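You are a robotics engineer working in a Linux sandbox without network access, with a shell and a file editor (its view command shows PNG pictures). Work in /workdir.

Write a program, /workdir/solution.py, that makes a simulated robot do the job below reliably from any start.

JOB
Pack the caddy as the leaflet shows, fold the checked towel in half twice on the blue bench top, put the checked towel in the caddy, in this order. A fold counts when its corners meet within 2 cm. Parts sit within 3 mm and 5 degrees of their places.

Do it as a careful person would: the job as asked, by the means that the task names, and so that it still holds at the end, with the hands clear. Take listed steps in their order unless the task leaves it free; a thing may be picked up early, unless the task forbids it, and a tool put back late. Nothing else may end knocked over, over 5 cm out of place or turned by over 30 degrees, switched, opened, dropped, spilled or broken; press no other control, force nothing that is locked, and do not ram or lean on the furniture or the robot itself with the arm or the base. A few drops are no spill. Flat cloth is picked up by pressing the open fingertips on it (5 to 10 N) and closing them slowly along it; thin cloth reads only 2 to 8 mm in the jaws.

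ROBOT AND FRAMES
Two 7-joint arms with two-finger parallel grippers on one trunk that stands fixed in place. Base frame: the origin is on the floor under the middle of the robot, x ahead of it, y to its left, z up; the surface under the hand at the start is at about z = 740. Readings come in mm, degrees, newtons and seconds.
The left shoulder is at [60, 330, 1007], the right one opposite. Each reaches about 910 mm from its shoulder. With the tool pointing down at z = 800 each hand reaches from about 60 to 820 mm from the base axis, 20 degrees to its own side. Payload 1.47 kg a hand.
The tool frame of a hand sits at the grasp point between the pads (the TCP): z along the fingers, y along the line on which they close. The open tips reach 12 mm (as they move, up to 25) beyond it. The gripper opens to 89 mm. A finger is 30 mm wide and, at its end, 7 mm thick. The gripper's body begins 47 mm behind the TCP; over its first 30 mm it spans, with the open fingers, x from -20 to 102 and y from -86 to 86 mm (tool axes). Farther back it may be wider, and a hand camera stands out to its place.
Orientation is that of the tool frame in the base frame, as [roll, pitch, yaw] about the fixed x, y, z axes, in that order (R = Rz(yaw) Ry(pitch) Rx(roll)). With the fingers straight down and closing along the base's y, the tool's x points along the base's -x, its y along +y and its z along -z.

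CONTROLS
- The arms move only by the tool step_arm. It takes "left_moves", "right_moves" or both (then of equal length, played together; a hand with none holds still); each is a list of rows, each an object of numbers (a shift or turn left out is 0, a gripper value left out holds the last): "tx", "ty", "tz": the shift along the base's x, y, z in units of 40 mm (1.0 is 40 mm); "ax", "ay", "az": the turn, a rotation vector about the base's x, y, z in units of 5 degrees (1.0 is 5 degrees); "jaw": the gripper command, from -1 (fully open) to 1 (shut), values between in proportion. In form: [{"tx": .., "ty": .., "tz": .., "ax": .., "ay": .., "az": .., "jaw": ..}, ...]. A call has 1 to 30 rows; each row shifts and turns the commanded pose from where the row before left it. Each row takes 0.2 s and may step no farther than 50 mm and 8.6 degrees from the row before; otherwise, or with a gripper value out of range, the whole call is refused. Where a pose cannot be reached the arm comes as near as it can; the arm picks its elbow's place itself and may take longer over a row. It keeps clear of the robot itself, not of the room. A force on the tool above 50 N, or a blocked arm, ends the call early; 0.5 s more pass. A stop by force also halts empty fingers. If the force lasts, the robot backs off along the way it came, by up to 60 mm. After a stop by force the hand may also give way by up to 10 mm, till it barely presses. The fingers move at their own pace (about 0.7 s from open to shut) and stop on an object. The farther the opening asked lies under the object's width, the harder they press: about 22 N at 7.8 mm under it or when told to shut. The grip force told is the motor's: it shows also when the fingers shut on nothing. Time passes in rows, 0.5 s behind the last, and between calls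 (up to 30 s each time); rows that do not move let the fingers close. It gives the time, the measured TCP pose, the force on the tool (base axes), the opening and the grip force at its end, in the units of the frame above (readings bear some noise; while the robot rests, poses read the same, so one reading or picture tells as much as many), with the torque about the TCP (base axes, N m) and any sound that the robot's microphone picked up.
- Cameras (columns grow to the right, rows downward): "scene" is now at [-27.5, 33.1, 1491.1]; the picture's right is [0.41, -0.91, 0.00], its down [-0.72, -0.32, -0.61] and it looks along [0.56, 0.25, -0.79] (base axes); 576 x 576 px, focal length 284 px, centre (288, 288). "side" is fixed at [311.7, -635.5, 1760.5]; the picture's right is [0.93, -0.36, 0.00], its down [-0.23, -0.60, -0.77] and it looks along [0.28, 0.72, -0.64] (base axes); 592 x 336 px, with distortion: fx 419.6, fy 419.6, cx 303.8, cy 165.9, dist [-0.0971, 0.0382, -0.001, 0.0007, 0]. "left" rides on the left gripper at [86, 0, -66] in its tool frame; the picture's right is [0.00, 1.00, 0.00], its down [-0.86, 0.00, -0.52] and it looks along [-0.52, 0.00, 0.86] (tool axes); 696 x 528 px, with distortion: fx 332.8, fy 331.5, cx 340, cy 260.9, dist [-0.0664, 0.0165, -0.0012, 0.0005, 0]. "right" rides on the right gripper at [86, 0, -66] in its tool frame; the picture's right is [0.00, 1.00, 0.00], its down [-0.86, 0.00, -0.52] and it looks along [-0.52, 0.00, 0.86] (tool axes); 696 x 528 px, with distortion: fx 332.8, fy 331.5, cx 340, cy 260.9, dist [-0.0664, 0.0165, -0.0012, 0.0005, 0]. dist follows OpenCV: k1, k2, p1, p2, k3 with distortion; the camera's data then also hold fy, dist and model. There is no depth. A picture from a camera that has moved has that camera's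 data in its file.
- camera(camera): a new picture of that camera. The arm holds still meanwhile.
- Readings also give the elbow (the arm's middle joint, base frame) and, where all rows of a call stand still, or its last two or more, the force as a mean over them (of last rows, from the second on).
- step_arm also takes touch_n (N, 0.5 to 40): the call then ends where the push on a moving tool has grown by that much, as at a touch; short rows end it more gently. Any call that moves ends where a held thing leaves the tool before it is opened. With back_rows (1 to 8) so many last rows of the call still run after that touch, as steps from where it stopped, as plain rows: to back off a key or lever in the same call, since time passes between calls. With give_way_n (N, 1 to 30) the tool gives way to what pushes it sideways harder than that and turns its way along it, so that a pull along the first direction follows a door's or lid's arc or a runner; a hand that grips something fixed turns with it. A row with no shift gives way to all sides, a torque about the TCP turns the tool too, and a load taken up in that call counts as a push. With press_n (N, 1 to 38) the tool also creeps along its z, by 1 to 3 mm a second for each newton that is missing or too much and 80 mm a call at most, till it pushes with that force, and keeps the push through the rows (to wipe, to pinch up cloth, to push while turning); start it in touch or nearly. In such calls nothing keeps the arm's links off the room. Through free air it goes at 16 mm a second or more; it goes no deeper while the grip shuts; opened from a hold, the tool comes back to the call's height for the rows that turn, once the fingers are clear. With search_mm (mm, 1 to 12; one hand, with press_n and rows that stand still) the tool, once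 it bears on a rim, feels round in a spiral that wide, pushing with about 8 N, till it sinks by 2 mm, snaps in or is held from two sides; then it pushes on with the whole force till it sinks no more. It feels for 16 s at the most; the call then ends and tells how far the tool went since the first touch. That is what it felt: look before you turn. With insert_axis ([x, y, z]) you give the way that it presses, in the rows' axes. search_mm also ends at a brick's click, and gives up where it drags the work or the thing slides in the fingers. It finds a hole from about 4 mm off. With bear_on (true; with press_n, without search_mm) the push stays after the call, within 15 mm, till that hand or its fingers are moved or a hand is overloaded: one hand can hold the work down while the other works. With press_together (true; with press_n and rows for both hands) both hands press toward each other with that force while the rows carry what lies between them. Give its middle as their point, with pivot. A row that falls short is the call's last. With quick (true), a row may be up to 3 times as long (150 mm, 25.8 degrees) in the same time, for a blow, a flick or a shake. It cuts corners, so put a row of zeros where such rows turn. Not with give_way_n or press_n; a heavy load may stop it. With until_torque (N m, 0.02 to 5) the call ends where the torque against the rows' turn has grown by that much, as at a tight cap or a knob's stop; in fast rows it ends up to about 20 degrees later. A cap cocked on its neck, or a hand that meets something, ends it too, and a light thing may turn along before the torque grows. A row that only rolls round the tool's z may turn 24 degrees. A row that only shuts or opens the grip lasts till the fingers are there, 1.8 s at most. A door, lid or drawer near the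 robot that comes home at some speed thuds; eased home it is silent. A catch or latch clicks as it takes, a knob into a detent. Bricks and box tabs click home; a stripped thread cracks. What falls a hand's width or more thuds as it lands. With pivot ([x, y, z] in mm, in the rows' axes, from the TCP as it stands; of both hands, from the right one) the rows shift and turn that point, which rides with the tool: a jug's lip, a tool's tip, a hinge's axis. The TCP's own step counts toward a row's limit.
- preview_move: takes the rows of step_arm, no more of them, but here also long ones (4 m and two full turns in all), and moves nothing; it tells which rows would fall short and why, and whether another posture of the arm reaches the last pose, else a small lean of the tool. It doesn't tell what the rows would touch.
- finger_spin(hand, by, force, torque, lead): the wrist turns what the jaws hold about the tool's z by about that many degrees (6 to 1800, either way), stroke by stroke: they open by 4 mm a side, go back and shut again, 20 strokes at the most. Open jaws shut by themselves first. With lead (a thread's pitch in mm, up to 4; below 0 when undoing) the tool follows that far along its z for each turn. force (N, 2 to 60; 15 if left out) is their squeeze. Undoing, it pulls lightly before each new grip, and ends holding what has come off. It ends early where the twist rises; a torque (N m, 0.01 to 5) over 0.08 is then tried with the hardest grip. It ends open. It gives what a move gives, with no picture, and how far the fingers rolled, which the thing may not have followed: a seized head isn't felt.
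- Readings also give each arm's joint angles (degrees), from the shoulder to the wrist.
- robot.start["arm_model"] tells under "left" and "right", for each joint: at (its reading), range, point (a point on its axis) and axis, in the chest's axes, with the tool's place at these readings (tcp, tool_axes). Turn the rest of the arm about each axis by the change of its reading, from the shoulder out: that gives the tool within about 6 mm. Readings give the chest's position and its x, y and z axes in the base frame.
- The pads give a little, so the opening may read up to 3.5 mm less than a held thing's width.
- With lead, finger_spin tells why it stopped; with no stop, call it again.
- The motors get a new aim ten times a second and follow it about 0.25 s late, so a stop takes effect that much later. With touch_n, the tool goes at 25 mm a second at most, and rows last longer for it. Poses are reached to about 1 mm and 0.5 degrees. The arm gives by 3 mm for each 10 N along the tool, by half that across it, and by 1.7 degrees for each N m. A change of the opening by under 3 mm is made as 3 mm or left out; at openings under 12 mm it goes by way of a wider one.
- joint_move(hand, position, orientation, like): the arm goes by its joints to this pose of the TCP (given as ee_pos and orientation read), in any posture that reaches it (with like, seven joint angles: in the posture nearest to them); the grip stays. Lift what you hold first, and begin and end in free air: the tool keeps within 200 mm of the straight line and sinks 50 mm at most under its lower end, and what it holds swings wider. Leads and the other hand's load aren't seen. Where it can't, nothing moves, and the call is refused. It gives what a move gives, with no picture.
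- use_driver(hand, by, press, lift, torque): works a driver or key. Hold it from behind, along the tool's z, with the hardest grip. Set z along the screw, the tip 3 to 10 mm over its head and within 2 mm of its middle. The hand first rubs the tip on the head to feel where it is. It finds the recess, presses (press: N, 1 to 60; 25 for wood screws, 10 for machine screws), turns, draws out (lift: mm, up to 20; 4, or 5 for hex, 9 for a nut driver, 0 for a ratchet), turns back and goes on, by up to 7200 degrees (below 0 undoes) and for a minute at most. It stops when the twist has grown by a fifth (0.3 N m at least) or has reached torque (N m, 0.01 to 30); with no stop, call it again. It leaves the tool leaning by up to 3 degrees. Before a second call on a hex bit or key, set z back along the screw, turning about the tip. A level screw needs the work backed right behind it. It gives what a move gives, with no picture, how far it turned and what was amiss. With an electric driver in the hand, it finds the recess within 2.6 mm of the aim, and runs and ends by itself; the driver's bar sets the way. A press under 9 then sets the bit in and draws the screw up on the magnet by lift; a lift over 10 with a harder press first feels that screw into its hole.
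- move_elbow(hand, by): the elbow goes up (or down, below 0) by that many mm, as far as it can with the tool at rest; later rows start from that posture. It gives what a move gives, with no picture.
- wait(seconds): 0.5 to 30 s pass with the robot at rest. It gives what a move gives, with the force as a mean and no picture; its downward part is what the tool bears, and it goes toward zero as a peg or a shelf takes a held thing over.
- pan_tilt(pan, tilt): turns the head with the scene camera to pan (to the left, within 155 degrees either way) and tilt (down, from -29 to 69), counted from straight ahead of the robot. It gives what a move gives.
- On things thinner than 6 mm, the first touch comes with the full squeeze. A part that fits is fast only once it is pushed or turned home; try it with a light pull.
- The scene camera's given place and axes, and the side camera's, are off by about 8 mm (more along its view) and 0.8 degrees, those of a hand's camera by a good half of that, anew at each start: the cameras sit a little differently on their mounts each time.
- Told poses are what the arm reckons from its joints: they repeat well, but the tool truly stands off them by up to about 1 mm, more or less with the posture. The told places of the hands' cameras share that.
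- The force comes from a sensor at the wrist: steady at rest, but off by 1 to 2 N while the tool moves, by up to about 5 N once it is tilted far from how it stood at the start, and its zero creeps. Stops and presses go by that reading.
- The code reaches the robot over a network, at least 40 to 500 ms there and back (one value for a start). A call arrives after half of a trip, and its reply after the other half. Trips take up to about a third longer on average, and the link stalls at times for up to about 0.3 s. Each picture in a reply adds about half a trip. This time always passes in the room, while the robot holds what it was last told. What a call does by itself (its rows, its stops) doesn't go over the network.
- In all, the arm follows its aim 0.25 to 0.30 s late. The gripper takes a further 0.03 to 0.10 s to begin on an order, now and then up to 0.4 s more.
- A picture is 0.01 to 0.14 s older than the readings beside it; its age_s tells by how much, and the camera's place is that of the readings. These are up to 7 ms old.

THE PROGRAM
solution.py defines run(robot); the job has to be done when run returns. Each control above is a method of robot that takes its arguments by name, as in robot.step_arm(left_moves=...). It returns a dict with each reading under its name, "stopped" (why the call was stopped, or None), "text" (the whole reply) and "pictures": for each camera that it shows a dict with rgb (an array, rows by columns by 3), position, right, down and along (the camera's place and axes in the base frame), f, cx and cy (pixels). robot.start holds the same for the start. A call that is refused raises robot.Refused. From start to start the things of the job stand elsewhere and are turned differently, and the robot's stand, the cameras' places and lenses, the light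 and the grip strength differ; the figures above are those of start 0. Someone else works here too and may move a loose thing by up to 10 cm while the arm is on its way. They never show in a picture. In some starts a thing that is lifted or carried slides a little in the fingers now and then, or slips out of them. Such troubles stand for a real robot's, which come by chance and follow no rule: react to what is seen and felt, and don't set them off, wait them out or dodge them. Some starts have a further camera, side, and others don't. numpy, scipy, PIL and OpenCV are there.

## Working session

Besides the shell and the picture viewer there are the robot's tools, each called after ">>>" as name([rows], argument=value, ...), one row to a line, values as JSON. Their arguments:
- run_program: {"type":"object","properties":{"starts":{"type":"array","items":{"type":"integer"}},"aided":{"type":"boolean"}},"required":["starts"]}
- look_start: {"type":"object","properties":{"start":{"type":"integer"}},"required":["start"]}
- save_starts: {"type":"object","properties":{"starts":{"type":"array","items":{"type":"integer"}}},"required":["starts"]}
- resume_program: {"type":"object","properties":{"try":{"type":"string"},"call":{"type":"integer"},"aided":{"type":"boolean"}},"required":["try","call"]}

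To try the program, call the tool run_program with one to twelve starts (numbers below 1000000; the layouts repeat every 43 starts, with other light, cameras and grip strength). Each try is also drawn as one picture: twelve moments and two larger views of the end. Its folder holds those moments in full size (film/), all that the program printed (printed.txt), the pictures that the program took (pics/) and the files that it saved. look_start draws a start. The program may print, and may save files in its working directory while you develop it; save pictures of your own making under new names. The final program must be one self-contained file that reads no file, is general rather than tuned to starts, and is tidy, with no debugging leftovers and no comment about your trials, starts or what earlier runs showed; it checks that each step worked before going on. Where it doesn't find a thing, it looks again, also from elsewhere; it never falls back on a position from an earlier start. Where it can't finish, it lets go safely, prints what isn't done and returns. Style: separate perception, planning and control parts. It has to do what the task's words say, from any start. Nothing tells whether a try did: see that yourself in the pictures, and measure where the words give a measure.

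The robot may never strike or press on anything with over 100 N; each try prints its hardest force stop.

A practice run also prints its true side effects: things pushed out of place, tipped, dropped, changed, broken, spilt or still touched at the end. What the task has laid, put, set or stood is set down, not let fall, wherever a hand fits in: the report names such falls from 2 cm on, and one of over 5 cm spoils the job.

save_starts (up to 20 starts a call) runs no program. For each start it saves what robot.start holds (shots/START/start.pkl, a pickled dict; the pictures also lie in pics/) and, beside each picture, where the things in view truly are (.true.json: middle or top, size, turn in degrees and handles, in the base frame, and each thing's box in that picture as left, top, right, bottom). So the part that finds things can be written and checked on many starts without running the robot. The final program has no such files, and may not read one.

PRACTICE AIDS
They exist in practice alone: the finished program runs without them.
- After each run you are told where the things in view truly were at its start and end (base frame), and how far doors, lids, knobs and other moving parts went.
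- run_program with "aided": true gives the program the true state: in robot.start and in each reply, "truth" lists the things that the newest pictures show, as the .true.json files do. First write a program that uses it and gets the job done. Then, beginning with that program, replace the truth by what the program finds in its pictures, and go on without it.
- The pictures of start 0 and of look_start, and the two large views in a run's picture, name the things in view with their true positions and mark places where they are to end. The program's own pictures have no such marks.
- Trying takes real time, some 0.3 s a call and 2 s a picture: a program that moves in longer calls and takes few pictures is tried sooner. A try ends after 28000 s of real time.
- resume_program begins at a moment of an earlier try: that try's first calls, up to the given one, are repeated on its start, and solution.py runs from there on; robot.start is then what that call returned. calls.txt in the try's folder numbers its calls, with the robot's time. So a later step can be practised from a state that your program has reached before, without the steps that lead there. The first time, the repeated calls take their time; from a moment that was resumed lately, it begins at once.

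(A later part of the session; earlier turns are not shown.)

```bash
cd /workdir; ls; wc -l src/*.py; cat build.sh; ls dev; ls -d */ | head -50
```

```text
build.sh
dev
pics
runs
shots
solution.py
src
start0
view
  251 src/a_base.py
  153 src/b1_view.py
   76 src/b2_caddy.py
  163 src/b3_parts.py
   88 src/b4_bench.py
  411 src/c_plan.py
  160 src/d_ctrl.py
  572 src/e_job.py
 1874 total
#!/bin/bash
# build.sh [final]
cd /workdir; python - "$@" <<'PY'
import sys
parts=['a_base','b1_view','b2_caddy','b3_parts','b4_bench','c_plan','d_ctrl','e_job']
s='\n\n\n'.join(open(f'src/{p}.py').read().strip('\n') for p in parts)+'\n'
if 'final' not in sys.argv: s+=open('dev/wrapdev.py').read()
for a in sys.argv[1:]:
    if a.endswith('.py'): s+=open(a).read()
open('solution.py','w').write(s); compile(s,'s','exec'); print(len(s.splitlines()),'lines')
PY
ba0.py
common.py
dragtest.py
draw0.py
droptest.py
ed.py
exp1.py
exp2.py
exp3.py
exp4.py
exp5.py
exp6.py
exp_p1.py
exp_p2.py
exp_t2.py
exp_t3.py
exp_t4.py
exp_t5.py
exp_t6.py
exp_t7.py
exp_t8.py
explib.py
gains.pkl
keys.py
kin.py
knock.py
lastpics.py
lay.py
layouts.pkl
leaf.py
m0.npy
mc.py
mcdraw.py
mkresume.py
mounts.pkl
multi.py
pl.py
post.py
py
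seats.py
see_exp.py
seepics.py
spread.py
t_all.py
t_bench.py
t_cad.py
t_col.py
t_dim.py
t_drops.py
t_f2.py
t_f3.py
t_lay.py
t_moves.py
t_parts.py
t_parts2.py
t_plan.py
t_reach.py
t_slide.py
t_slide2.py
t_slide_v.py
t_slips.py
tab.py
tail.py
tow.py
tow2.py
v.py
vp.py
wrapdev.py
dev/
pics/
runs/
shots/
src/
start0/
view/
```

```bash
cd /workdir; cat src/a_base.py src/b1_view.py src/b2_caddy.py
```

```text
"""Pack the caddy as its leaflet shows, fold the checked towel twice and lay it in the caddy's tray.

Lengths are in mm and angles in degrees, along the base's axes, but heights count from the bench top.
A pose is [x, y, z, azimuth, tilt, roll]: the tool's x (the camera's side) points to the azimuth, a
tilt leans the fingers that way, and a roll leans them 90 degrees to the left of it.
"""
from dataclasses import dataclass, field, replace
from functools import cached_property, lru_cache
from itertools import islice, product

import cv2
import numpy as np
from scipy.optimize import least_squares
from scipy.spatial.transform import Rotation


# ======================================================================================
# The things of the job
# ======================================================================================

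@dataclass(frozen=True)
class Kind:
    """A part. Its profile lists, from the foot up, (top height, lower radius, upper radius, colour).
    Its mark is the colour to look for and the height at which it shows."""
    name: str
    seat: tuple
    profile: tuple
    tip_height: float
    grip_radius: float
    mark: tuple
    on_peg: bool = False

    @property
    def height(self):
        return self.profile[-1][0]

    @property
    def radius(self):
        return max(section[1] for section in self.profile)

    @property
    def stands_on_head(self):
        return self.profile[-1][2] > 0.8 * self.radius and self.profile != self.profile[:1]

    @property
    def sections(self):
        bottoms = [0] + [section[0] for section in self.profile]
        return [(bottom, *section) for bottom, section in zip(bottoms, self.profile)]


# In the leaflet's order, with their seats in the caddy's frame.
KINDS = (
    Kind("tape roll", (-30.1, 126.1), ((19, 27, 27, "yellow"),), 2.5, 27, ("yellow", 19), on_peg=True),
    Kind("oil bottle", (-94.1, 126.1), ((21, 17, 17, "amber"), (57, 17, 17, "label"), (66, 17, 17, "amber"),
                                        (77, 17, 8, "amber"), (110, 8, 3, "red")), 44, 17, ("amber", 66)),
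    Kind("torch", (94.1, 126.1), ((26, 20, 20, "black"), (36, 20, 14, "black"), (108, 14, 14, "red"),
                                  (110, 7, 7, "black")), 48, 14, ("red", 85)),
    Kind("capacitor", (32.0, 126.1), ((60, 14, 14, "white"), (69, 8, 8, None)), 29, 14, ("white", 50)),
    Kind("solder tube", (-30.1, 65.1), ((63, 11, 11, "label"), (74, 11.5, 11.5, "orange")), 36, 11.5, ("orange", 70)),
    Kind("grease tin", (-94.1, 65.1), ((1, 23, 23, "white"), (47, 24, 24, "green")), 26, 24, ("green", 24)),
    Kind("fuse tube", (94.1, 65.1), ((20, 13, 13, "purple"), (41, 13, 13, "label"), (54, 13.5, 13.5, "purple")),
         26, 13.5, ("purple", 50)),
    Kind("wire reel", (32.0, 65.1), ((4, 22, 22, "blue"), (46, 21, 21, "copper"), (50, 22, 22, "blue")),
         26, 22, ("copper", 25)),
)

# Each colour is one or more ranges of hue, saturation and value, once the bench has been given BENCH_RGB.
BENCH_RGB = np.array([74.0, 92.0, 108.0])
COLOURS = {
    "bench": [(198, 216, 0.16, 0.42, 45, 170)],
    "wood": [(24, 37, 0.28, 0.6, 45, 215)],
    "cloth": [(-12, 15, 0.2, 0.75, 75, 400), (-180, 180, 0, 0.22, 165, 400)],
    "check": [(-12, 12, 0.4, 0.72, 75, 400)],
    "white": [(-180, 180, 0, 0.14, 70, 400)],
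    "label": [(-180, 180, 0, 0.2, 45, 400)],
    "black": [(-180, 180, 0, 1, 0, 50)],
    "red": [(-8, 9, 0.5, 0.9, 45, 400)],
    "copper": [(14, 26, 0.63, 1, 35, 400)],
    "orange": [(21, 33, 0.6, 0.85, 100, 400), (21, 58, 0.28, 0.7, 230, 400)],
    "amber": [(38, 55, 0.42, 0.85, 45, 400)],
    "yellow": [(42, 53, 0.55, 0.95, 60, 400), (42, 62, 0.3, 0.95, 230, 400)],
    "green": [(128, 160, 0.22, 0.6, 35, 400)],
    "blue": [(209, 224, 0.47, 0.8, 40, 400), (209, 224, 0.25, 0.8, 185, 400)],
    "purple": [(236, 275, 0.18, 0.55, 40, 400)],
}

USUAL_BENCH_HEIGHT = 835.0
BENCH_SIZE, GAP_TO_WALLS = (810.0, 1080.0), 35.0
WORK_MIDDLE = np.array([550.0, 270.0])
CADDY_HALF = (128.3, 158.3)
BLOCK_FROM_Y = 34.0
BLOCK_Z, WALL_Z, FLOOR_Z, PEG_Z = 30.0, 39.5, 8.0, 52.0
PEG_RADIUS, HOLE_PLAY = 15.5, 0.5
TRAY_MIDDLE, TRAY_HALF = (0.0, -58.0), (119.0, 91.0)
LEAFLET_HALF_WIDTH, LEAFLET_DEPTH, LEAFLET_HEIGHT, LEAFLET_LEAN = 210.0, 193.0, 265.0, 134.0

TOWEL_Z, OVERHANG, TOWARD_CORNERS = 1.5, 20.0, 36.0

SIDE = {"left": 1, "right": -1}
SHOULDER = {"left": np.array([60.0, 330.0, 172.0]), "right": np.array([60.0, -330.0, 172.0])}
FULL_OPENING, TIP_LENGTH = 89.0, 24.5
CAMERA_IN_HAND = np.array([86.0, 0.0, -66.0])
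WRIST_IN_HAND, WRIST_RADIUS = np.array([-76.0, 0.0, -247.0]), 72.0
UP = np.array([0.0, 0.0, 1.0])


class Trouble(Exception):
    """A step did not work."""


# ======================================================================================
# Geometry
# ======================================================================================

def wrap(angle):
    return (angle + 180) % 360 - 180


def heading(angle):
    return np.array([np.cos(np.radians(angle)), np.sin(np.radians(angle))])


def bearing(vector):
    return float(np.degrees(np.arctan2(vector[1], vector[0])))


def length(vector):
    return float(np.linalg.norm(vector))


def unit(vectors):
    return vectors / np.maximum(np.linalg.norm(vectors, axis=-1, keepdims=True), 1e-9)


def at_height(points, z):
    points = np.asarray(points, float)[..., :2]
    return np.concatenate([points, np.broadcast_to(z, points.shape[:-1])[..., None]], -1)


def pose_of(x, y, z, azimuth=0.0, tilt=0.0, roll=0.0):
    return np.array([x, y, z, azimuth, tilt, roll], float)


def shifted(pose, x=0.0, y=0.0, z=0.0):
    return pose + pose_of(x, y, z)


def axes_of(pose):
    return Rotation.from_euler("xyz", [180 + pose[5], -pose[4], pose[3]], degrees=True).as_matrix()


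def between(start, goal, step, turn):
    """Evenly spaced poses after start, up to goal."""
    change = goal - start
    angle = np.hypot(abs(change[3]) + abs(change[5]), change[4])
    count = int(max(1, np.ceil(length(change[:3]) / step), np.ceil(angle / turn)))
    return [start + change * k / count for k in range(1, count + 1)]


def tip_reach(opening):
    """How far the fingertips reach beyond the TCP."""
    return np.sqrt(55 ** 2 - (opening / 2 - 9) ** 2) - 30.04


@dataclass(frozen=True)
class Frame:
    """A place and a turn in the plane of the bench."""
    x: float
    y: float
    yaw: float

    @property
    def origin(self):
        return np.array([self.x, self.y])

    @property
    def axes(self):
        return np.array([heading(self.yaw), heading(self.yaw + 90)])

    def to_base(self, points):
        return np.asarray(points, float)[..., :2] @ self.axes + self.origin

    def to_local(self, points):
        return (np.asarray(points, float)[..., :2] - self.origin) @ self.axes.T


@dataclass(frozen=True)
class Part:
    """Where a part is: the middle of its foot, and its axis from there."""
    kind: Kind
    foot: np.ndarray
    axis: np.ndarray = field(default_factory=UP.copy)

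    @property
    def middle(self):
        return self.foot + self.axis * self.kind.height / 2

    @property
    def waist(self):
        """The point on its axis where it is held."""
        return self.foot + self.axis * (self.kind.tip_height + 17)

    @property
    def lean(self):
        return float(np.degrees(np.arccos(np.clip(self.axis[2], -1, 1))))

    @property
    def lying(self):
        return 45 < self.lean < 135

    @property
    def points(self):
        """Points on rings round its sections."""
        across = unit(np.cross(self.axis, [0.6, 0.8, 0.01]))
        ring = heading(np.arange(0, 360, 30)).T @ [across, np.cross(self.axis, across)]
        return np.concatenate([self.foot + self.axis * height + ring * radius for bottom, top, lower, upper, _ in self.kind.sections
                               for height, radius in np.linspace((bottom, lower), (top, upper), 2 + (top - bottom) // 18)])

    @property
    def ground(self):
        return self.middle[2] - (self.kind.radius if self.lying else self.kind.height / 2)

    def carried(self, start, goal):
        """The part after the hand that holds it has gone from one pose to another."""
        turn = axes_of(goal) @ axes_of(start).T
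        return Part(self.kind, goal[:3] + turn @ (self.foot - start[:3]), turn @ self.axis)


def seated(kind, caddy):
    return Part(kind, at_height(caddy.to_base(kind.seat), BLOCK_Z if kind.on_peg else FLOOR_Z))


def finger_outline(opening):
    """A finger's outer side from its tip to the gripper's body, as (half width in x, y, z) in the tool frame."""
    half, tip = opening / 2, tip_reach(opening)
    knuckle = (np.interp(opening, [18, 45, 89], [61, 72, 86]), np.interp(opening, [18, 45, 89], [-38, -46, -65]))
    return np.array([(15, half + 7.5, tip), (15, half + 10, tip - 20), (16, half + 26, tip - 42),
                     (20, *knuckle), (24, 54, -100)])


def rectangle(x0, x1, y0, y1):
    return np.array([(x0, y0), (x1, y0), (x1, y1), (x0, y1)], float)


def box_points(low, high, spacing):
    """Points on the faces of a box."""
    ticks = [np.linspace(a, b, int(np.ceil((b - a) / spacing)) + 1) for a, b in zip(low, high)]
    points = np.stack(np.meshgrid(*ticks), -1).reshape(-1, 3)
    return points[((points == low) | (points == high)).any(1)]


# ======================================================================================
# Perception: pictures
# ======================================================================================

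def colour_likeness(shades, colour):
    def within(value, low, high, fade):
        return np.clip(1 - np.maximum(low - value, value - high) / fade, 0, 1)

    hue, saturation, value = cv2.split(shades)
    return np.max([within(wrap(hue - (h0 + h1) / 2), (h0 - h1) / 2, (h1 - h0) / 2, 7) * within(saturation, s0, s1, 0.09)
                   * within(value, v0, v1, 25) for h0, h1, s0, s1, v0, v1 in COLOURS[colour]], 0).astype(np.float32)


def white_balance(views):
    """The gains that give the bench top its known colour."""
    pixels = np.concatenate([view.rgb[::4, ::4][view.free[::4, ::4] > 0] for view in views]) + 1
    blueness = pixels[:, 2] / pixels[:, 0]
    return BENCH_RGB / np.median(pixels[blueness > np.percentile(blueness, 62)], 0)


class View:
    """A picture of a hand's camera, rid of its distortion, with the hand's pose and opening."""

    def __init__(self, picture, pose, opening, level, mount, gains):
        self.lens = np.array([[picture["f"], 0, picture["cx"]], [0, picture.get("fy", picture["f"]), picture["cy"]], [0, 0, 1]])
        self.size = picture["rgb"].shape[1::-1]
        maps = cv2.initUndistortRectifyMap(self.lens, np.array(picture.get("dist", np.zeros(5)), float), None,
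                                           self.lens, self.size, cv2.CV_32FC1)
        self.rgb = cv2.GaussianBlur(cv2.remap(picture["rgb"].astype(np.float32), *maps, cv2.INTER_CUBIC,
                                              borderMode=cv2.BORDER_REPLICATE), (0, 0), 0.7).clip(0, 255)
        self.told_position = np.array(picture["position"]) - UP * level
        self.told_axes = Rotation.from_matrix(np.column_stack([picture[axis] for axis in ("right", "down", "along")])).as_matrix()
        self.pose, self.opening, self.gains = pose, opening, gains
        self.likenesses = {}
        self.calibrate(mount)

    def calibrate(self, mount):
        """Takes the mount as known, or as unknown if it is None."""
        self.remount(np.zeros(6) if mount is None else mount)
        self.free = self.beside_hand(24 if mount is None else 4)

    def remount(self, mount):
        """Corrects the camera's told place by a shift and a turn in its own axes."""
        self.position = self.told_position + self.told_axes @ mount[:3]
        self.axes = self.told_axes @ Rotation.from_rotvec(mount[3:6], degrees=True).as_matrix()

    def project(self, points):
        seen = (np.asarray(points) - self.position) @ self.axes @ self.lens.T
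        return np.clip(seen[..., :2] / np.maximum(seen[..., 2:], 1.0), -4000, 4000)

    def on_plane(self, pixels, z):
        rays = at_height(pixels, 1.0) @ np.linalg.inv(self.lens).T @ self.axes.T
        return self.position + rays * ((z - self.position[2]) / np.minimum(rays[..., 2:], -0.05))

    def sample(self, image, pixels):
        """The image's values at the pixels, and zero outside it."""
        flat = np.asarray(pixels, np.float32).reshape(-1, 2)
        padded = np.concatenate([flat, np.zeros((-len(flat) % 512 or 512, 2), np.float32)]).reshape(-1, 512, 2)
        values = cv2.remap(image, padded, None, cv2.INTER_LINEAR)
        return values.reshape(-1, *image.shape[2:])[:len(flat)].reshape(*pixels.shape[:-1], *image.shape[2:])

    def blank(self, value=0.0):
        return np.full(self.size[::-1], value, np.float32)

    def paint(self, image, points, value, grow=0):
        """Fills the outline of the points' convex hull."""
        hull = cv2.convexHull(np.round(self.project(points) * 8).astype(np.int32))
        cv2.fillConvexPoly(image, hull, value, shift=3)
        if grow:
            cv2.polylines(image, [hull], True, value, 2 * grow, shift=3)
        return image

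    def beside_hand(self, grow):
        """One where the picture shows something other than the hand itself."""
        free = self.blank(1.0)
        outline, axes = finger_outline(self.opening), axes_of(self.pose)
        inner = np.interp(outline[:, 2], [-47, tip_reach(self.opening) - 40], [5, self.opening / 2])
        for side in (-1, 1):
            rings = [[(across * x, side * edge, z) for across in (-1, 1) for edge in (y, inside)]
                     for (x, y, z), inside in zip(outline, inner)]
            for ring, following in zip(rings, rings[1:]):
                self.paint(free, self.pose[:3] + np.array(ring + following) @ axes.T, 0.0, grow)
        self.paint(free, self.pose[:3] + box_points((-22, -52, -70), (22, 52, -47), 200) @ axes.T, 0.0, grow)
        free[[0, 1, -2, -1]] = free[:, [0, 1, -2, -1]] = 0
        return free

    @cached_property
    def shades(self):
        return cv2.cvtColor((self.rgb * self.gains + 3).astype(np.float32), cv2.COLOR_RGB2HSV)

    @cached_property
    def slopes(self):
        """The products xx, xy and yy of the picture's slopes, summed over its colours."""
        levels = np.log(self.rgb * self.gains + 15).astype(np.float32)
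        x, y = (cv2.Sobel(levels, -1, *order, scale=1 / 8) for order in ((1, 0), (0, 1)))
        return cv2.GaussianBlur(np.dstack([(x * x).sum(2), (x * y).sum(2), (y * y).sum(2)]), (0, 0), 0.7)

    def likeness(self, colour):
        """How much each pixel has the colour, from 0 to 1."""
        if colour not in self.likenesses:
            self.likenesses[colour] = colour_likeness(self.shades, colour)
        return self.likenesses[colour]


def from_above(views, colour, middle, reach, z, scale):
    """How much a level square round middle has the colour, from -1 to 1, and zero where no picture shows it.
    Rows run along x and columns along y."""
    ticks = np.arange(-(reach // scale), reach // scale + 1) * scale
    points = at_height(np.stack(np.meshgrid(ticks, ticks, indexing="ij"), -1) + middle[:2], z)
    votes = sum(view.sample(np.dstack([(2 * view.likeness(colour) - 1) * view.free, view.free]), view.project(points))
                for view in views)
    return votes[..., 0] / np.maximum(votes[..., 1], 1)


def find_pattern(views, pattern, middle, reach, z, yaws, scale=3):
    """For each yaw the best place, within reach of middle, for a level pattern of (colour, weight, outline) patches.
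    Gives (score up to 1, frame), best first."""
    half = int(max(np.linalg.norm(outline, axis=1).max() for _, _, outline in pattern) // scale) + 1
    plans = {colour: from_above(views, colour, middle, reach + half * scale, z, scale) for colour, _, _ in pattern}
    found = []
    for yaw in yaws:
        scores = 0
        for colour, plan in plans.items():
            kernel = np.zeros((2 * half + 1,) * 2, np.float32)
            for _, weight, outline in (patch for patch in pattern if patch[0] == colour):
                corners = (Frame(0, 0, yaw).to_base(outline) / scale + half)[:, ::-1]
                patch = cv2.fillConvexPoly(np.zeros_like(kernel), np.round(corners * 16).astype(np.int32), 1.0, shift=4)
                kernel += patch * weight / patch.sum()
            scores = scores + cv2.matchTemplate(plan, kernel, cv2.TM_CCORR)
        place = (np.array(np.unravel_index(np.argmax(scores), scores.shape)) - len(scores) // 2) * scale + middle[:2]
        found.append((scores.max() / sum(abs(weight) for _, weight, _ in pattern), Frame(*place, yaw)))
    return sorted(found, key=lambda item: -item[0])


def find_edges(view, image, free, points, across, span):
    """Where the image falls most steeply within span pixels of each point, going across.
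    Gives those pixels, the edge's normals in the picture and which of them were found."""
    pixels = view.project(points)
    along = unit(view.project(points + np.cross(across, UP)) - pixels)
    normals = along @ [[0, 1], [-1, 0]]
    normals *= np.sign(np.sum(normals * (view.project(points + across) - pixels), 1))[:, None]
    offsets = np.arange(-span - 1.5, span + 1.6, 0.5)
    lines = pixels[:, None] + offsets[:, None] * normals[:, None]
    values = sum(view.sample(image, lines + slide * along[:, None]) for slide in (-1.5, 0, 1.5)) / 3
    falls = values[:, :-4] - values[:, 4:]
    best = np.clip(np.argmax(falls * (1 - 0.3 * (offsets[2:-2] / span) ** 2), 1), 1, falls.shape[1] - 2)
    before, peak, after = (falls[np.arange(len(points)), best + k] for k in (-1, 0, 1))
    fine = np.clip(0.5 * (before - after) / np.minimum(before - 2 * peak + after, -1e-6), -1, 1)
    visible = view.sample(free, lines).min(1) > 0.99
    found = visible & (peak > 5) & (peak >= before) & (peak >= after)
    return pixels + (offsets[2:-2][best] + 0.5 * fine)[:, None] * normals, normals, found, visible


# ======================================================================================
# Perception: the caddy, and the camera's place on the hand
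# ======================================================================================

def outline_caddy(views, middle, reach, yaws):
    """The score and the rough frame of the caddy, from its wooden outline, which looks the same half a turn on."""
    x, y = CADDY_HALF
    pattern = [("wood", 2, rectangle(-x, x, -y, y))]
    for side in (-1, 1):
        for weight, width in ((1, -15), (-1, 15)):
            pattern += [("wood", weight, rectangle(side * x, side * (x + width), -y, y)),
                        ("wood", weight, rectangle(-x, x, side * y, side * (y + width)))]
    return find_pattern(views, pattern, middle, reach, BLOCK_Z, yaws)[0]


def caddy_edges(view, caddy, packed):
    """The caddy's edges as (points, ways across them, the image that falls that way), in its own frame."""
    ring = np.array([heading(angle) for angle in range(0, 360, 10)])
    empty = [kind for kind in KINDS if not kind.on_peg and kind not in packed]
    rims = [at_height(np.array(kind.seat) + ring * (kind.profile[0][1] + HOLE_PLAY), BLOCK_Z) for kind in empty]
    eye = caddy.to_local(view.position)
    sides, outwards = [], []
    for axis in (0, 1):
        for sign in (-1, 1):
            points = np.zeros((24, 3))
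            points[:, axis] = sign * CADDY_HALF[axis]
            points[:, 1 - axis] = np.linspace(-0.92, 0.92, 24) * CADDY_HALF[1 - axis]
            if sign * eye[axis] < CADDY_HALF[axis]:
                points[:, 2] = np.where(points[:, 1] < BLOCK_FROM_Y, WALL_Z, BLOCK_Z)
            sides.append(points)
            outwards.append(np.tile(sign * np.eye(3)[axis], (24, 1)))
    edges = [(np.concatenate(sides), np.concatenate(outwards), view.rgb[..., 0] - view.rgb[..., 2])]
    if rims:
        edges.append((np.concatenate(rims), np.tile(at_height(-ring, 0), (len(rims), 1)), view.rgb[..., 0].copy()))
    return edges


def beside_parts(view, parts, grow=3):
    free = view.free.copy()
    for part in parts:
        view.paint(free, part.points, 0.0, grow)
    return free


def fit_caddy(views, scene, spans, mount=None):
    """Fits the caddy's edges to the pictures; given a mount, also the camera's place on the hand.
    Gives the caddy, how much higher it seems than it should, the mount and the share of edges that fit."""
    caddy = scene.caddy
    values = np.concatenate([[caddy.x, caddy.y, caddy.yaw, 0], [] if mount is None else mount])
    frees = [beside_parts(view, scene.parts) for view in views]
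    edges = [caddy_edges(view, caddy, scene.packed) for view in views]
    trust = np.array([0, 0, 0, 0.3] if mount is None else [0, 0, 0, 0, 0.1, 0.1, 0.1, 1, 1, 1])

    def place(values, points):
        if mount is not None:
            for view in views:
                view.remount(values[4:])
        return at_height(Frame(*values[:3]).to_base(points), points[:, 2] + values[3])

    def misses(values, matches):
        return np.concatenate([np.sum((view.project(place(values, points)) - pixels) * normals, 1)
                               for view, points, pixels, normals in matches] + [values * trust])

    for span in spans:
        matches, in_sight = [], 0
        for view, free, view_edges in zip(views, frees, edges):
            for points, across, image in view_edges:
                across = at_height(across[:, :2] @ Frame(*values[:3]).axes, 0)
                pixels, normals, found, visible = find_edges(view, image, free, place(values, points), across, span)
                matches.append((view, points[found], pixels[found], normals[found]))
                in_sight += visible.sum()
        values = least_squares(misses, values, args=(matches,), loss="cauchy", f_scale=max(0.5, span / 6), max_nfev=12).x
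    fitting = np.sum(np.abs(misses(values, matches)[:-len(values)]) < 1.2)
    return Frame(*values[:3]), values[3], values[4:], fitting / max(in_sight, 30)
```

```bash
cd /workdir; cat src/b3_parts.py src/b4_bench.py
```

```text
# ======================================================================================
# Perception: the parts
# ======================================================================================

@lru_cache(maxsize=None)
def model_of(kind):
    """A part as seen from its own x side. The skin: points, normals as long as their patches are large, colours.
    The rims: points, the normals of the two faces that meet there, colours. The flanks: radii, heights, colours."""
    skin, rims, flanks = [], [], []
    sections = kind.sections

    def normal(section, radial):
        return unit(radial * (section[1] - section[0]) + UP * (section[2] - section[3]))

    for index, section in enumerate(sections):
        bottom, top, lower, upper, colour = section
        if colour is None:
            continue
        following = sections[index + 1] if index + 1 < len(sections) else (top, top + 1, 0, 0, None)
        count = int(np.ceil((top - bottom) / 8))
        for share in (np.arange(count) + 0.5) / count:
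            radius, height = lower + (upper - lower) * share, bottom + (top - bottom) * share
            flanks += [(side * radius, height, colour) for side in (-1, 1) if top - bottom > 5]
            for radial in at_height([heading(angle) for angle in (-60, -30, 0, 30, 60)], 0):
                skin.append((radial * radius + UP * height, normal(section, radial) * radius * (top - bottom) / count * 0.6, colour))
        for index_round, radial in enumerate(at_height([heading(angle) for angle in range(0, 360, 15)], 0)):
            ends = [(top, upper, following[2], UP)] * (upper - following[2] > 2) + [(0, lower, 0, -UP)] * (index == 0)
            for height, outer, inner, outward_axis in ends:
                rims.append((radial * outer + UP * height, normal(section, radial), outward_axis, colour))
                if index_round % 2:
                    ring = radial * (0.78 * outer + 0.22 * inner) + UP * height
                    skin.append((ring, outward_axis * (outer ** 2 - inner ** 2) * np.pi / 12, colour))
            if upper - following[2] <= 2 and colour != following[4] and index_round % 2:
                rims.append((radial * upper + UP * top, normal(section, radial), normal(following, radial), colour))
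    return [[np.array(column) for column in zip(*rows)] for rows in (skin, rims, flanks)]


def judge_part(view, free, kind, feet, axes, floor):
    """For each placing of a part: how well the picture agrees with it, and what share of it is in sight.
    What lies below floor is hidden."""
    (skin, normals, skin_colours), (rims, first, second, rim_colours), (radii, heights, flank_colours) = model_of(kind)
    side = unit(np.cross(axes, view.position - feet))
    basis = np.stack([np.cross(side, axes), side, axes], 1)
    eye = np.einsum("nij,nj->ni", basis, view.position - feet)[:, None]

    def locate(points):
        placed = feet[:, None] + points @ basis
        pixels = view.project(placed)
        return pixels, view.sample(free, pixels), placed[..., 2] > floor - 1

    def likeness(pixels, colours):
        values = np.zeros(pixels.shape[:-1])
        for colour in set(colours):
            values[:, colours == colour] = view.sample(view.likeness(colour), pixels[:, colours == colour])
        return values

    def mean(values, weights):
        return np.sum(values * weights, 1) / np.maximum(weights.sum(1), 1e-3)

    pixels, seen, bare = locate(skin)
    facing = np.maximum(np.sum(normals * unit(eye - skin), -1), 0) * bare
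    inside = mean(likeness(pixels, skin_colours), facing * seen)
    in_sight = mean(seen, facing)

    grazing = np.clip(np.abs(radii) / np.maximum(eye[..., 0], 1), 0, 1)
    flank_normals = np.stack([grazing, np.sign(radii) * np.sqrt(1 - grazing ** 2), 0 * grazing], -1)
    faces = [np.sum(face * (eye - rims), -1) > 0 for face in (first, second)]
    steepness = eye[..., 0] / np.linalg.norm(eye - UP * heights[:, None], axis=-1) * (grazing < 1)
    count = len(feet)
    points = np.concatenate([np.tile(rims, (count, 1, 1)), flank_normals * np.abs(radii)[:, None] + UP * heights[:, None]], 1)
    tangents = np.concatenate([unit(np.cross(rims, UP)), np.tile(UP, (len(radii), 1))])
    outwards = np.concatenate([np.tile(unit(first + second), (count, 1, 1)), flank_normals], 1)
    shown = np.concatenate([faces[0] | faces[1], 2 * steepness], 1)
    outline = np.concatenate([faces[0] ^ faces[1], 2 * steepness], 1)
    pixels, seen, bare = locate(points)
    x, y = np.moveaxis(unit(view.project(feet[:, None] + (points + tangents) @ basis) - pixels), -1, 0)
    xx, xy, yy = np.moveaxis(view.sample(view.slopes, pixels), -1, 0)
    across, along = (np.sqrt(np.abs(value)) for value in (xx * y * y - 2 * xy * x * y + yy * x * x, xx * x * x + 2 * xy * x * y + yy * y * y))
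    sharpness = np.maximum(across - along, 0)
    edges = mean(sharpness / (sharpness + 0.12), shown * seen * bare)
    pixels, seen, bare = locate(points + 4 * outwards)
    outside = mean(likeness(pixels, np.concatenate([rim_colours, flank_colours])), outline * seen)
    return 0.6 * (inside - outside) + edges, in_sight


def rate_part(sights, kind, feet, axes, floor=-50.0):
    """The agreement of the (view, free pixels) pairs with each placing of a part."""
    judged = np.array([judge_part(view, free, kind, feet, axes, floor) for view, free in sights])
    return np.sum(judged[:, 0] * judged[:, 1], 0) / (judged[:, 1].sum(0) + 0.12)


def climb(rate, start, steps, rounds=(1, 1, 0.5, 0.5, 0.25, 0.25, 0.12)):
    """Improves values by ever finer grids round them. Gives their rating and the values."""
    grid = np.array(list(product((0, -1, 1, -2, 2), repeat=len(steps)))) * steps
    for share in rounds:
        ratings = rate(start + grid * share)
        start = start + grid[np.argmax(ratings)] * share
    return ratings.max(), start


def sights_of(views, parts, near=None):
    """The views, each with its pixels that are not taken by the parts; given a point, only by those in front of it."""
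    return [(view, beside_parts(view, [part for part in parts if near is None
                                       or length(part.middle - view.position) < length(near - view.position)]))
            for view in views]


def placings(kind, values, ground, stance):
    """Feet and axes of a part that stands (stance 1) or is upside down (-1) at rows of (x, y),
    or lies (0) with its mark at rows of (x, y, azimuth)."""
    if stance:
        return at_height(values, ground + kind.height * (stance < 0)), np.tile(UP * stance, (len(values), 1))
    axes = at_height(heading(values[:, 2]).T, 0)
    return at_height(values, ground + kind.radius) - axes * kind.mark[1], axes


def refine_part(sights, part, floor=-50.0):
    """The rating and the better place of a part that rests at its present height."""
    kind, stance = part.kind, round(part.axis[2])
    guess = part.foot[:2] if stance else [*(part.foot + part.axis * kind.mark[1])[:2], bearing(part.axis)]
    rating, values = climb(lambda rows: rate_part(sights, kind, *placings(kind, rows, part.ground, stance), floor),
                           np.array(guess), (2, 2, 5)[:len(guess)])
    feet, axes = placings(kind, values[None], part.ground, stance)
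    return rating, Part(kind, feet[0], axes[0])


def find_held_part(view, part):
    """The part in the fingers: lower than it was thought to be, if it has clearly slid down."""
    slides, shifts = (grid.reshape(-1, 1) for grid in np.meshgrid(np.arange(-6, part.kind.height - part.kind.tip_height, 2), (0, -2, 2)))
    feet = part.foot - slides * UP + shifts * at_height(heading(view.pose[3]), 0)
    ratings = rate_part([(view, view.free)], part.kind, feet, np.tile(part.axis, (len(feet), 1)), BLOCK_Z)
    slid = ratings.max() > max(ratings[slides[:, 0] < 7].max() + 0.08, 0.35)
    return replace(part, foot=part.foot - slides[ratings.argmax()] * UP * slid)


def share_in_sight(sights, part, floor=-50.0):
    return max(judge_part(view, free, part.kind, part.foot[None], part.axis[None], floor)[1][0] for view, free in sights)


def search_part(sights, kind, spots, stance):
    """The rating and the place of the part in this stance at one of the spots (x, y, height of the ground)."""
    colour, height = kind.mark
    marks = spots + UP * (kind.radius, height, kind.height - height)[stance]
    near_marks = marks[:, None] + 0.8 * kind.grip_radius * at_height(heading(np.arange(0, 360, 90)).T, 0)
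    votes = 0
    for view, free in sights:
        likeness = cv2.dilate(view.likeness(colour), np.ones((5, 5))) * free
        votes += np.column_stack([view.sample(likeness, view.project(near_marks)).mean(1), view.sample(free, view.project(marks))])
    shares = votes[:, 0] / (votes[:, 1] + 0.2)
    best = np.argsort(-shares)[:2500 if stance else 300]
    spots = spots[best[shares[best] > 0.15]]
    if not len(spots):
        return 0.0, None
    if not stance:
        spots = np.array([(x, y, azimuth, z) for x, y, z in spots for azimuth in range(0, 360, 20)])
    feet, axes = placings(kind, spots[:, :-1], spots[:, -1], stance)
    ratings = rate_part(sights, kind, feet, axes)
    results = []
    while len(results) < 4 and ratings.max() > 0:
        best = np.argmax(ratings)
        results.append(refine_part(sights, Part(kind, feet[best], axes[best])))
        ratings[(np.linalg.norm(feet - feet[best], axis=1) < 14) & (axes @ axes[best] > 0.8)] = 0
    return max(results, key=lambda result: result[0], default=(0.0, None))
# ======================================================================================
# Perception: the bench, the leaflet and the towel
# ======================================================================================

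def find_bench_corner(views):
    """The bench's near right corner, if its edges show. Their paint may be worn, so brightness has the last word."""
    near, right = -200, -300
    pattern = [("bench", 1, rectangle(near, near + 12, right, 400)), ("bench", -1, rectangle(near - 15, near, right, 400)),
               ("bench", -1, rectangle(near - 70, near - 20, right, 400)), ("cloth", -1, rectangle(near - 70, near - 20, right, 400)),
               ("bench", 1, rectangle(near, 300, right, right + 12)), ("bench", -1, rectangle(near, 300, right - 15, right))]
    corner = find_pattern(views, pattern, WORK_MIDDLE - (120, 90), 150, 0, [0])[0][1].to_base((near, right))
    for axis, channels, worn in ((0, (1, 1, 1), 10), (1, (0, 0, 1), 0)):
        across = -np.eye(3)[axis]
        points = at_height(corner, 0) + across * worn + np.arange(20, 700, 4)[:, None] * np.eye(3)[1 - axis]
        places = []
        for view in views:
            bare = view.free * (cv2.dilate(view.likeness("check"), np.ones((9, 9))) < 0.5)
            pixels, _, found, _ = find_edges(view, view.rgb @ np.float32(channels), bare.astype(np.float32), points,
                                             np.tile(across, (len(points), 1)), 9)
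            places.extend(view.on_plane(pixels[found], 0)[:, axis])
        agreeing = np.abs(np.subtract.outer(places, places)) < 1.5
        if len(places) < 20 or agreeing.sum(1).max() < 20:
            return None
        corner[axis] = np.mean(np.array(places)[agreeing[agreeing.sum(1).argmax()]])
    return corner


def find_leaflet(views):
    """The score and the frame of the leaflet: the middle of its front edge, with x pointing to its back."""
    half = LEAFLET_HALF_WIDTH
    pattern = [("white", 2, rectangle(2, 14, -half, half)), ("white", -2, rectangle(-20, -3, -half, half))]
    for side in (-1, 1):
        pattern += [("white", 0.5, rectangle(2, 14, side * (half - 40), side * (half - 3))),
                    ("white", -0.5, rectangle(-4, 8, side * (half + 8), side * (half + 45)))]
    return find_pattern(views, pattern, WORK_MIDDLE + (80, 350), 260, 0, range(-30, 31, 2))[0]


def find_towel(views, middle, reach, z, scale=1.5):
    """Points on the outline of the checked cloth, if there is any within reach of middle."""
    def disc(diameter):
        return cv2.getStructuringElement(cv2.MORPH_ELLIPSE, (int(diameter / scale) | 1,) * 2)

    cloth, red = ((from_above(views, colour, middle, reach, z, scale) > 0).astype(np.uint8) for colour in ("cloth", "check"))
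    cloth = cv2.morphologyEx(cloth & cv2.dilate(red, disc(60)), cv2.MORPH_CLOSE, disc(7))
    count, patches = cv2.connectedComponents(cv2.morphologyEx(cloth, cv2.MORPH_OPEN, disc(5)))
    reds = np.bincount(patches[(red > 0) & (patches > 0)], minlength=count) * scale ** 2
    if reds.max() < 2000:
        return None
    outline = max(cv2.findContours((patches == reds.argmax()).astype(np.uint8), cv2.RETR_EXTERNAL, cv2.CHAIN_APPROX_NONE)[0], key=len)
    return (outline[:, 0, ::-1] - len(patches) // 2) * scale + middle[:2]


def shows_all_round(views, outline, z):
    """Whether the pictures show what lies just outside the outline, so that it is not cut short."""
    outside = at_height(outline + 5 * unit(outline - outline.mean(0)), z)
    return np.mean(sum(view.sample(view.free, view.project(outside)) for view in views) < 0.5) < 0.01


def pinch_offset(view):
    """How far the middle of the towel's end is to the side of the black fingers that pinch it. It needs no
    calibrated camera, as the cloth is redder than blue and the bench is not."""
    frame, sideways = Frame(*view.pose[:2], view.pose[3]), np.arange(-160, 161)

    def colours(ahead, z):
        return view.sample(view.rgb, view.project(at_height(frame.to_base(np.stack(np.meshgrid(ahead, sideways), -1)), z)))

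    below = colours(np.arange(-20, 26, 3), TOWEL_Z)
    bare = sideways[np.sum(below[..., 0] > below[..., 2], 1) < 3]
    middle = (bare[bare < -40].max(initial=-160) + bare[bare > 40].min(initial=160)) / 2
    reds = colours([15], view.pose[2] - 14)[np.abs(sideways) < 24, 0, 0]
    fingers = np.flatnonzero(reds < 0.7 * reds.min() + 0.3 * np.percentile(reds, 80)) - len(reds) // 2
    return middle - (fingers[0] + fingers[-1]) / 2 if len(fingers) else middle


@dataclass(frozen=True)
class Cloth:
    """The smallest rectangle round the towel, and the towel's corners, from (-x, -y) round to (-x, +y)."""
    frame: Frame
    size: np.ndarray
    corners: np.ndarray

    @staticmethod
    def around(outline, yaw):
        """The rectangle's x is the side that points most nearly along yaw."""
        box = cv2.boxPoints(cv2.minAreaRect(outline.astype(np.float32)))
        frame = Frame(*box.mean(0), yaw + (bearing(box[1] - box[0]) - yaw + 45) % 90 - 45)
        local = frame.to_local(outline)
        return Cloth(frame, np.ptp(local, axis=0), outline[np.argmax(local @ rectangle(-1, 1, -1, 1).T, 0)])
```

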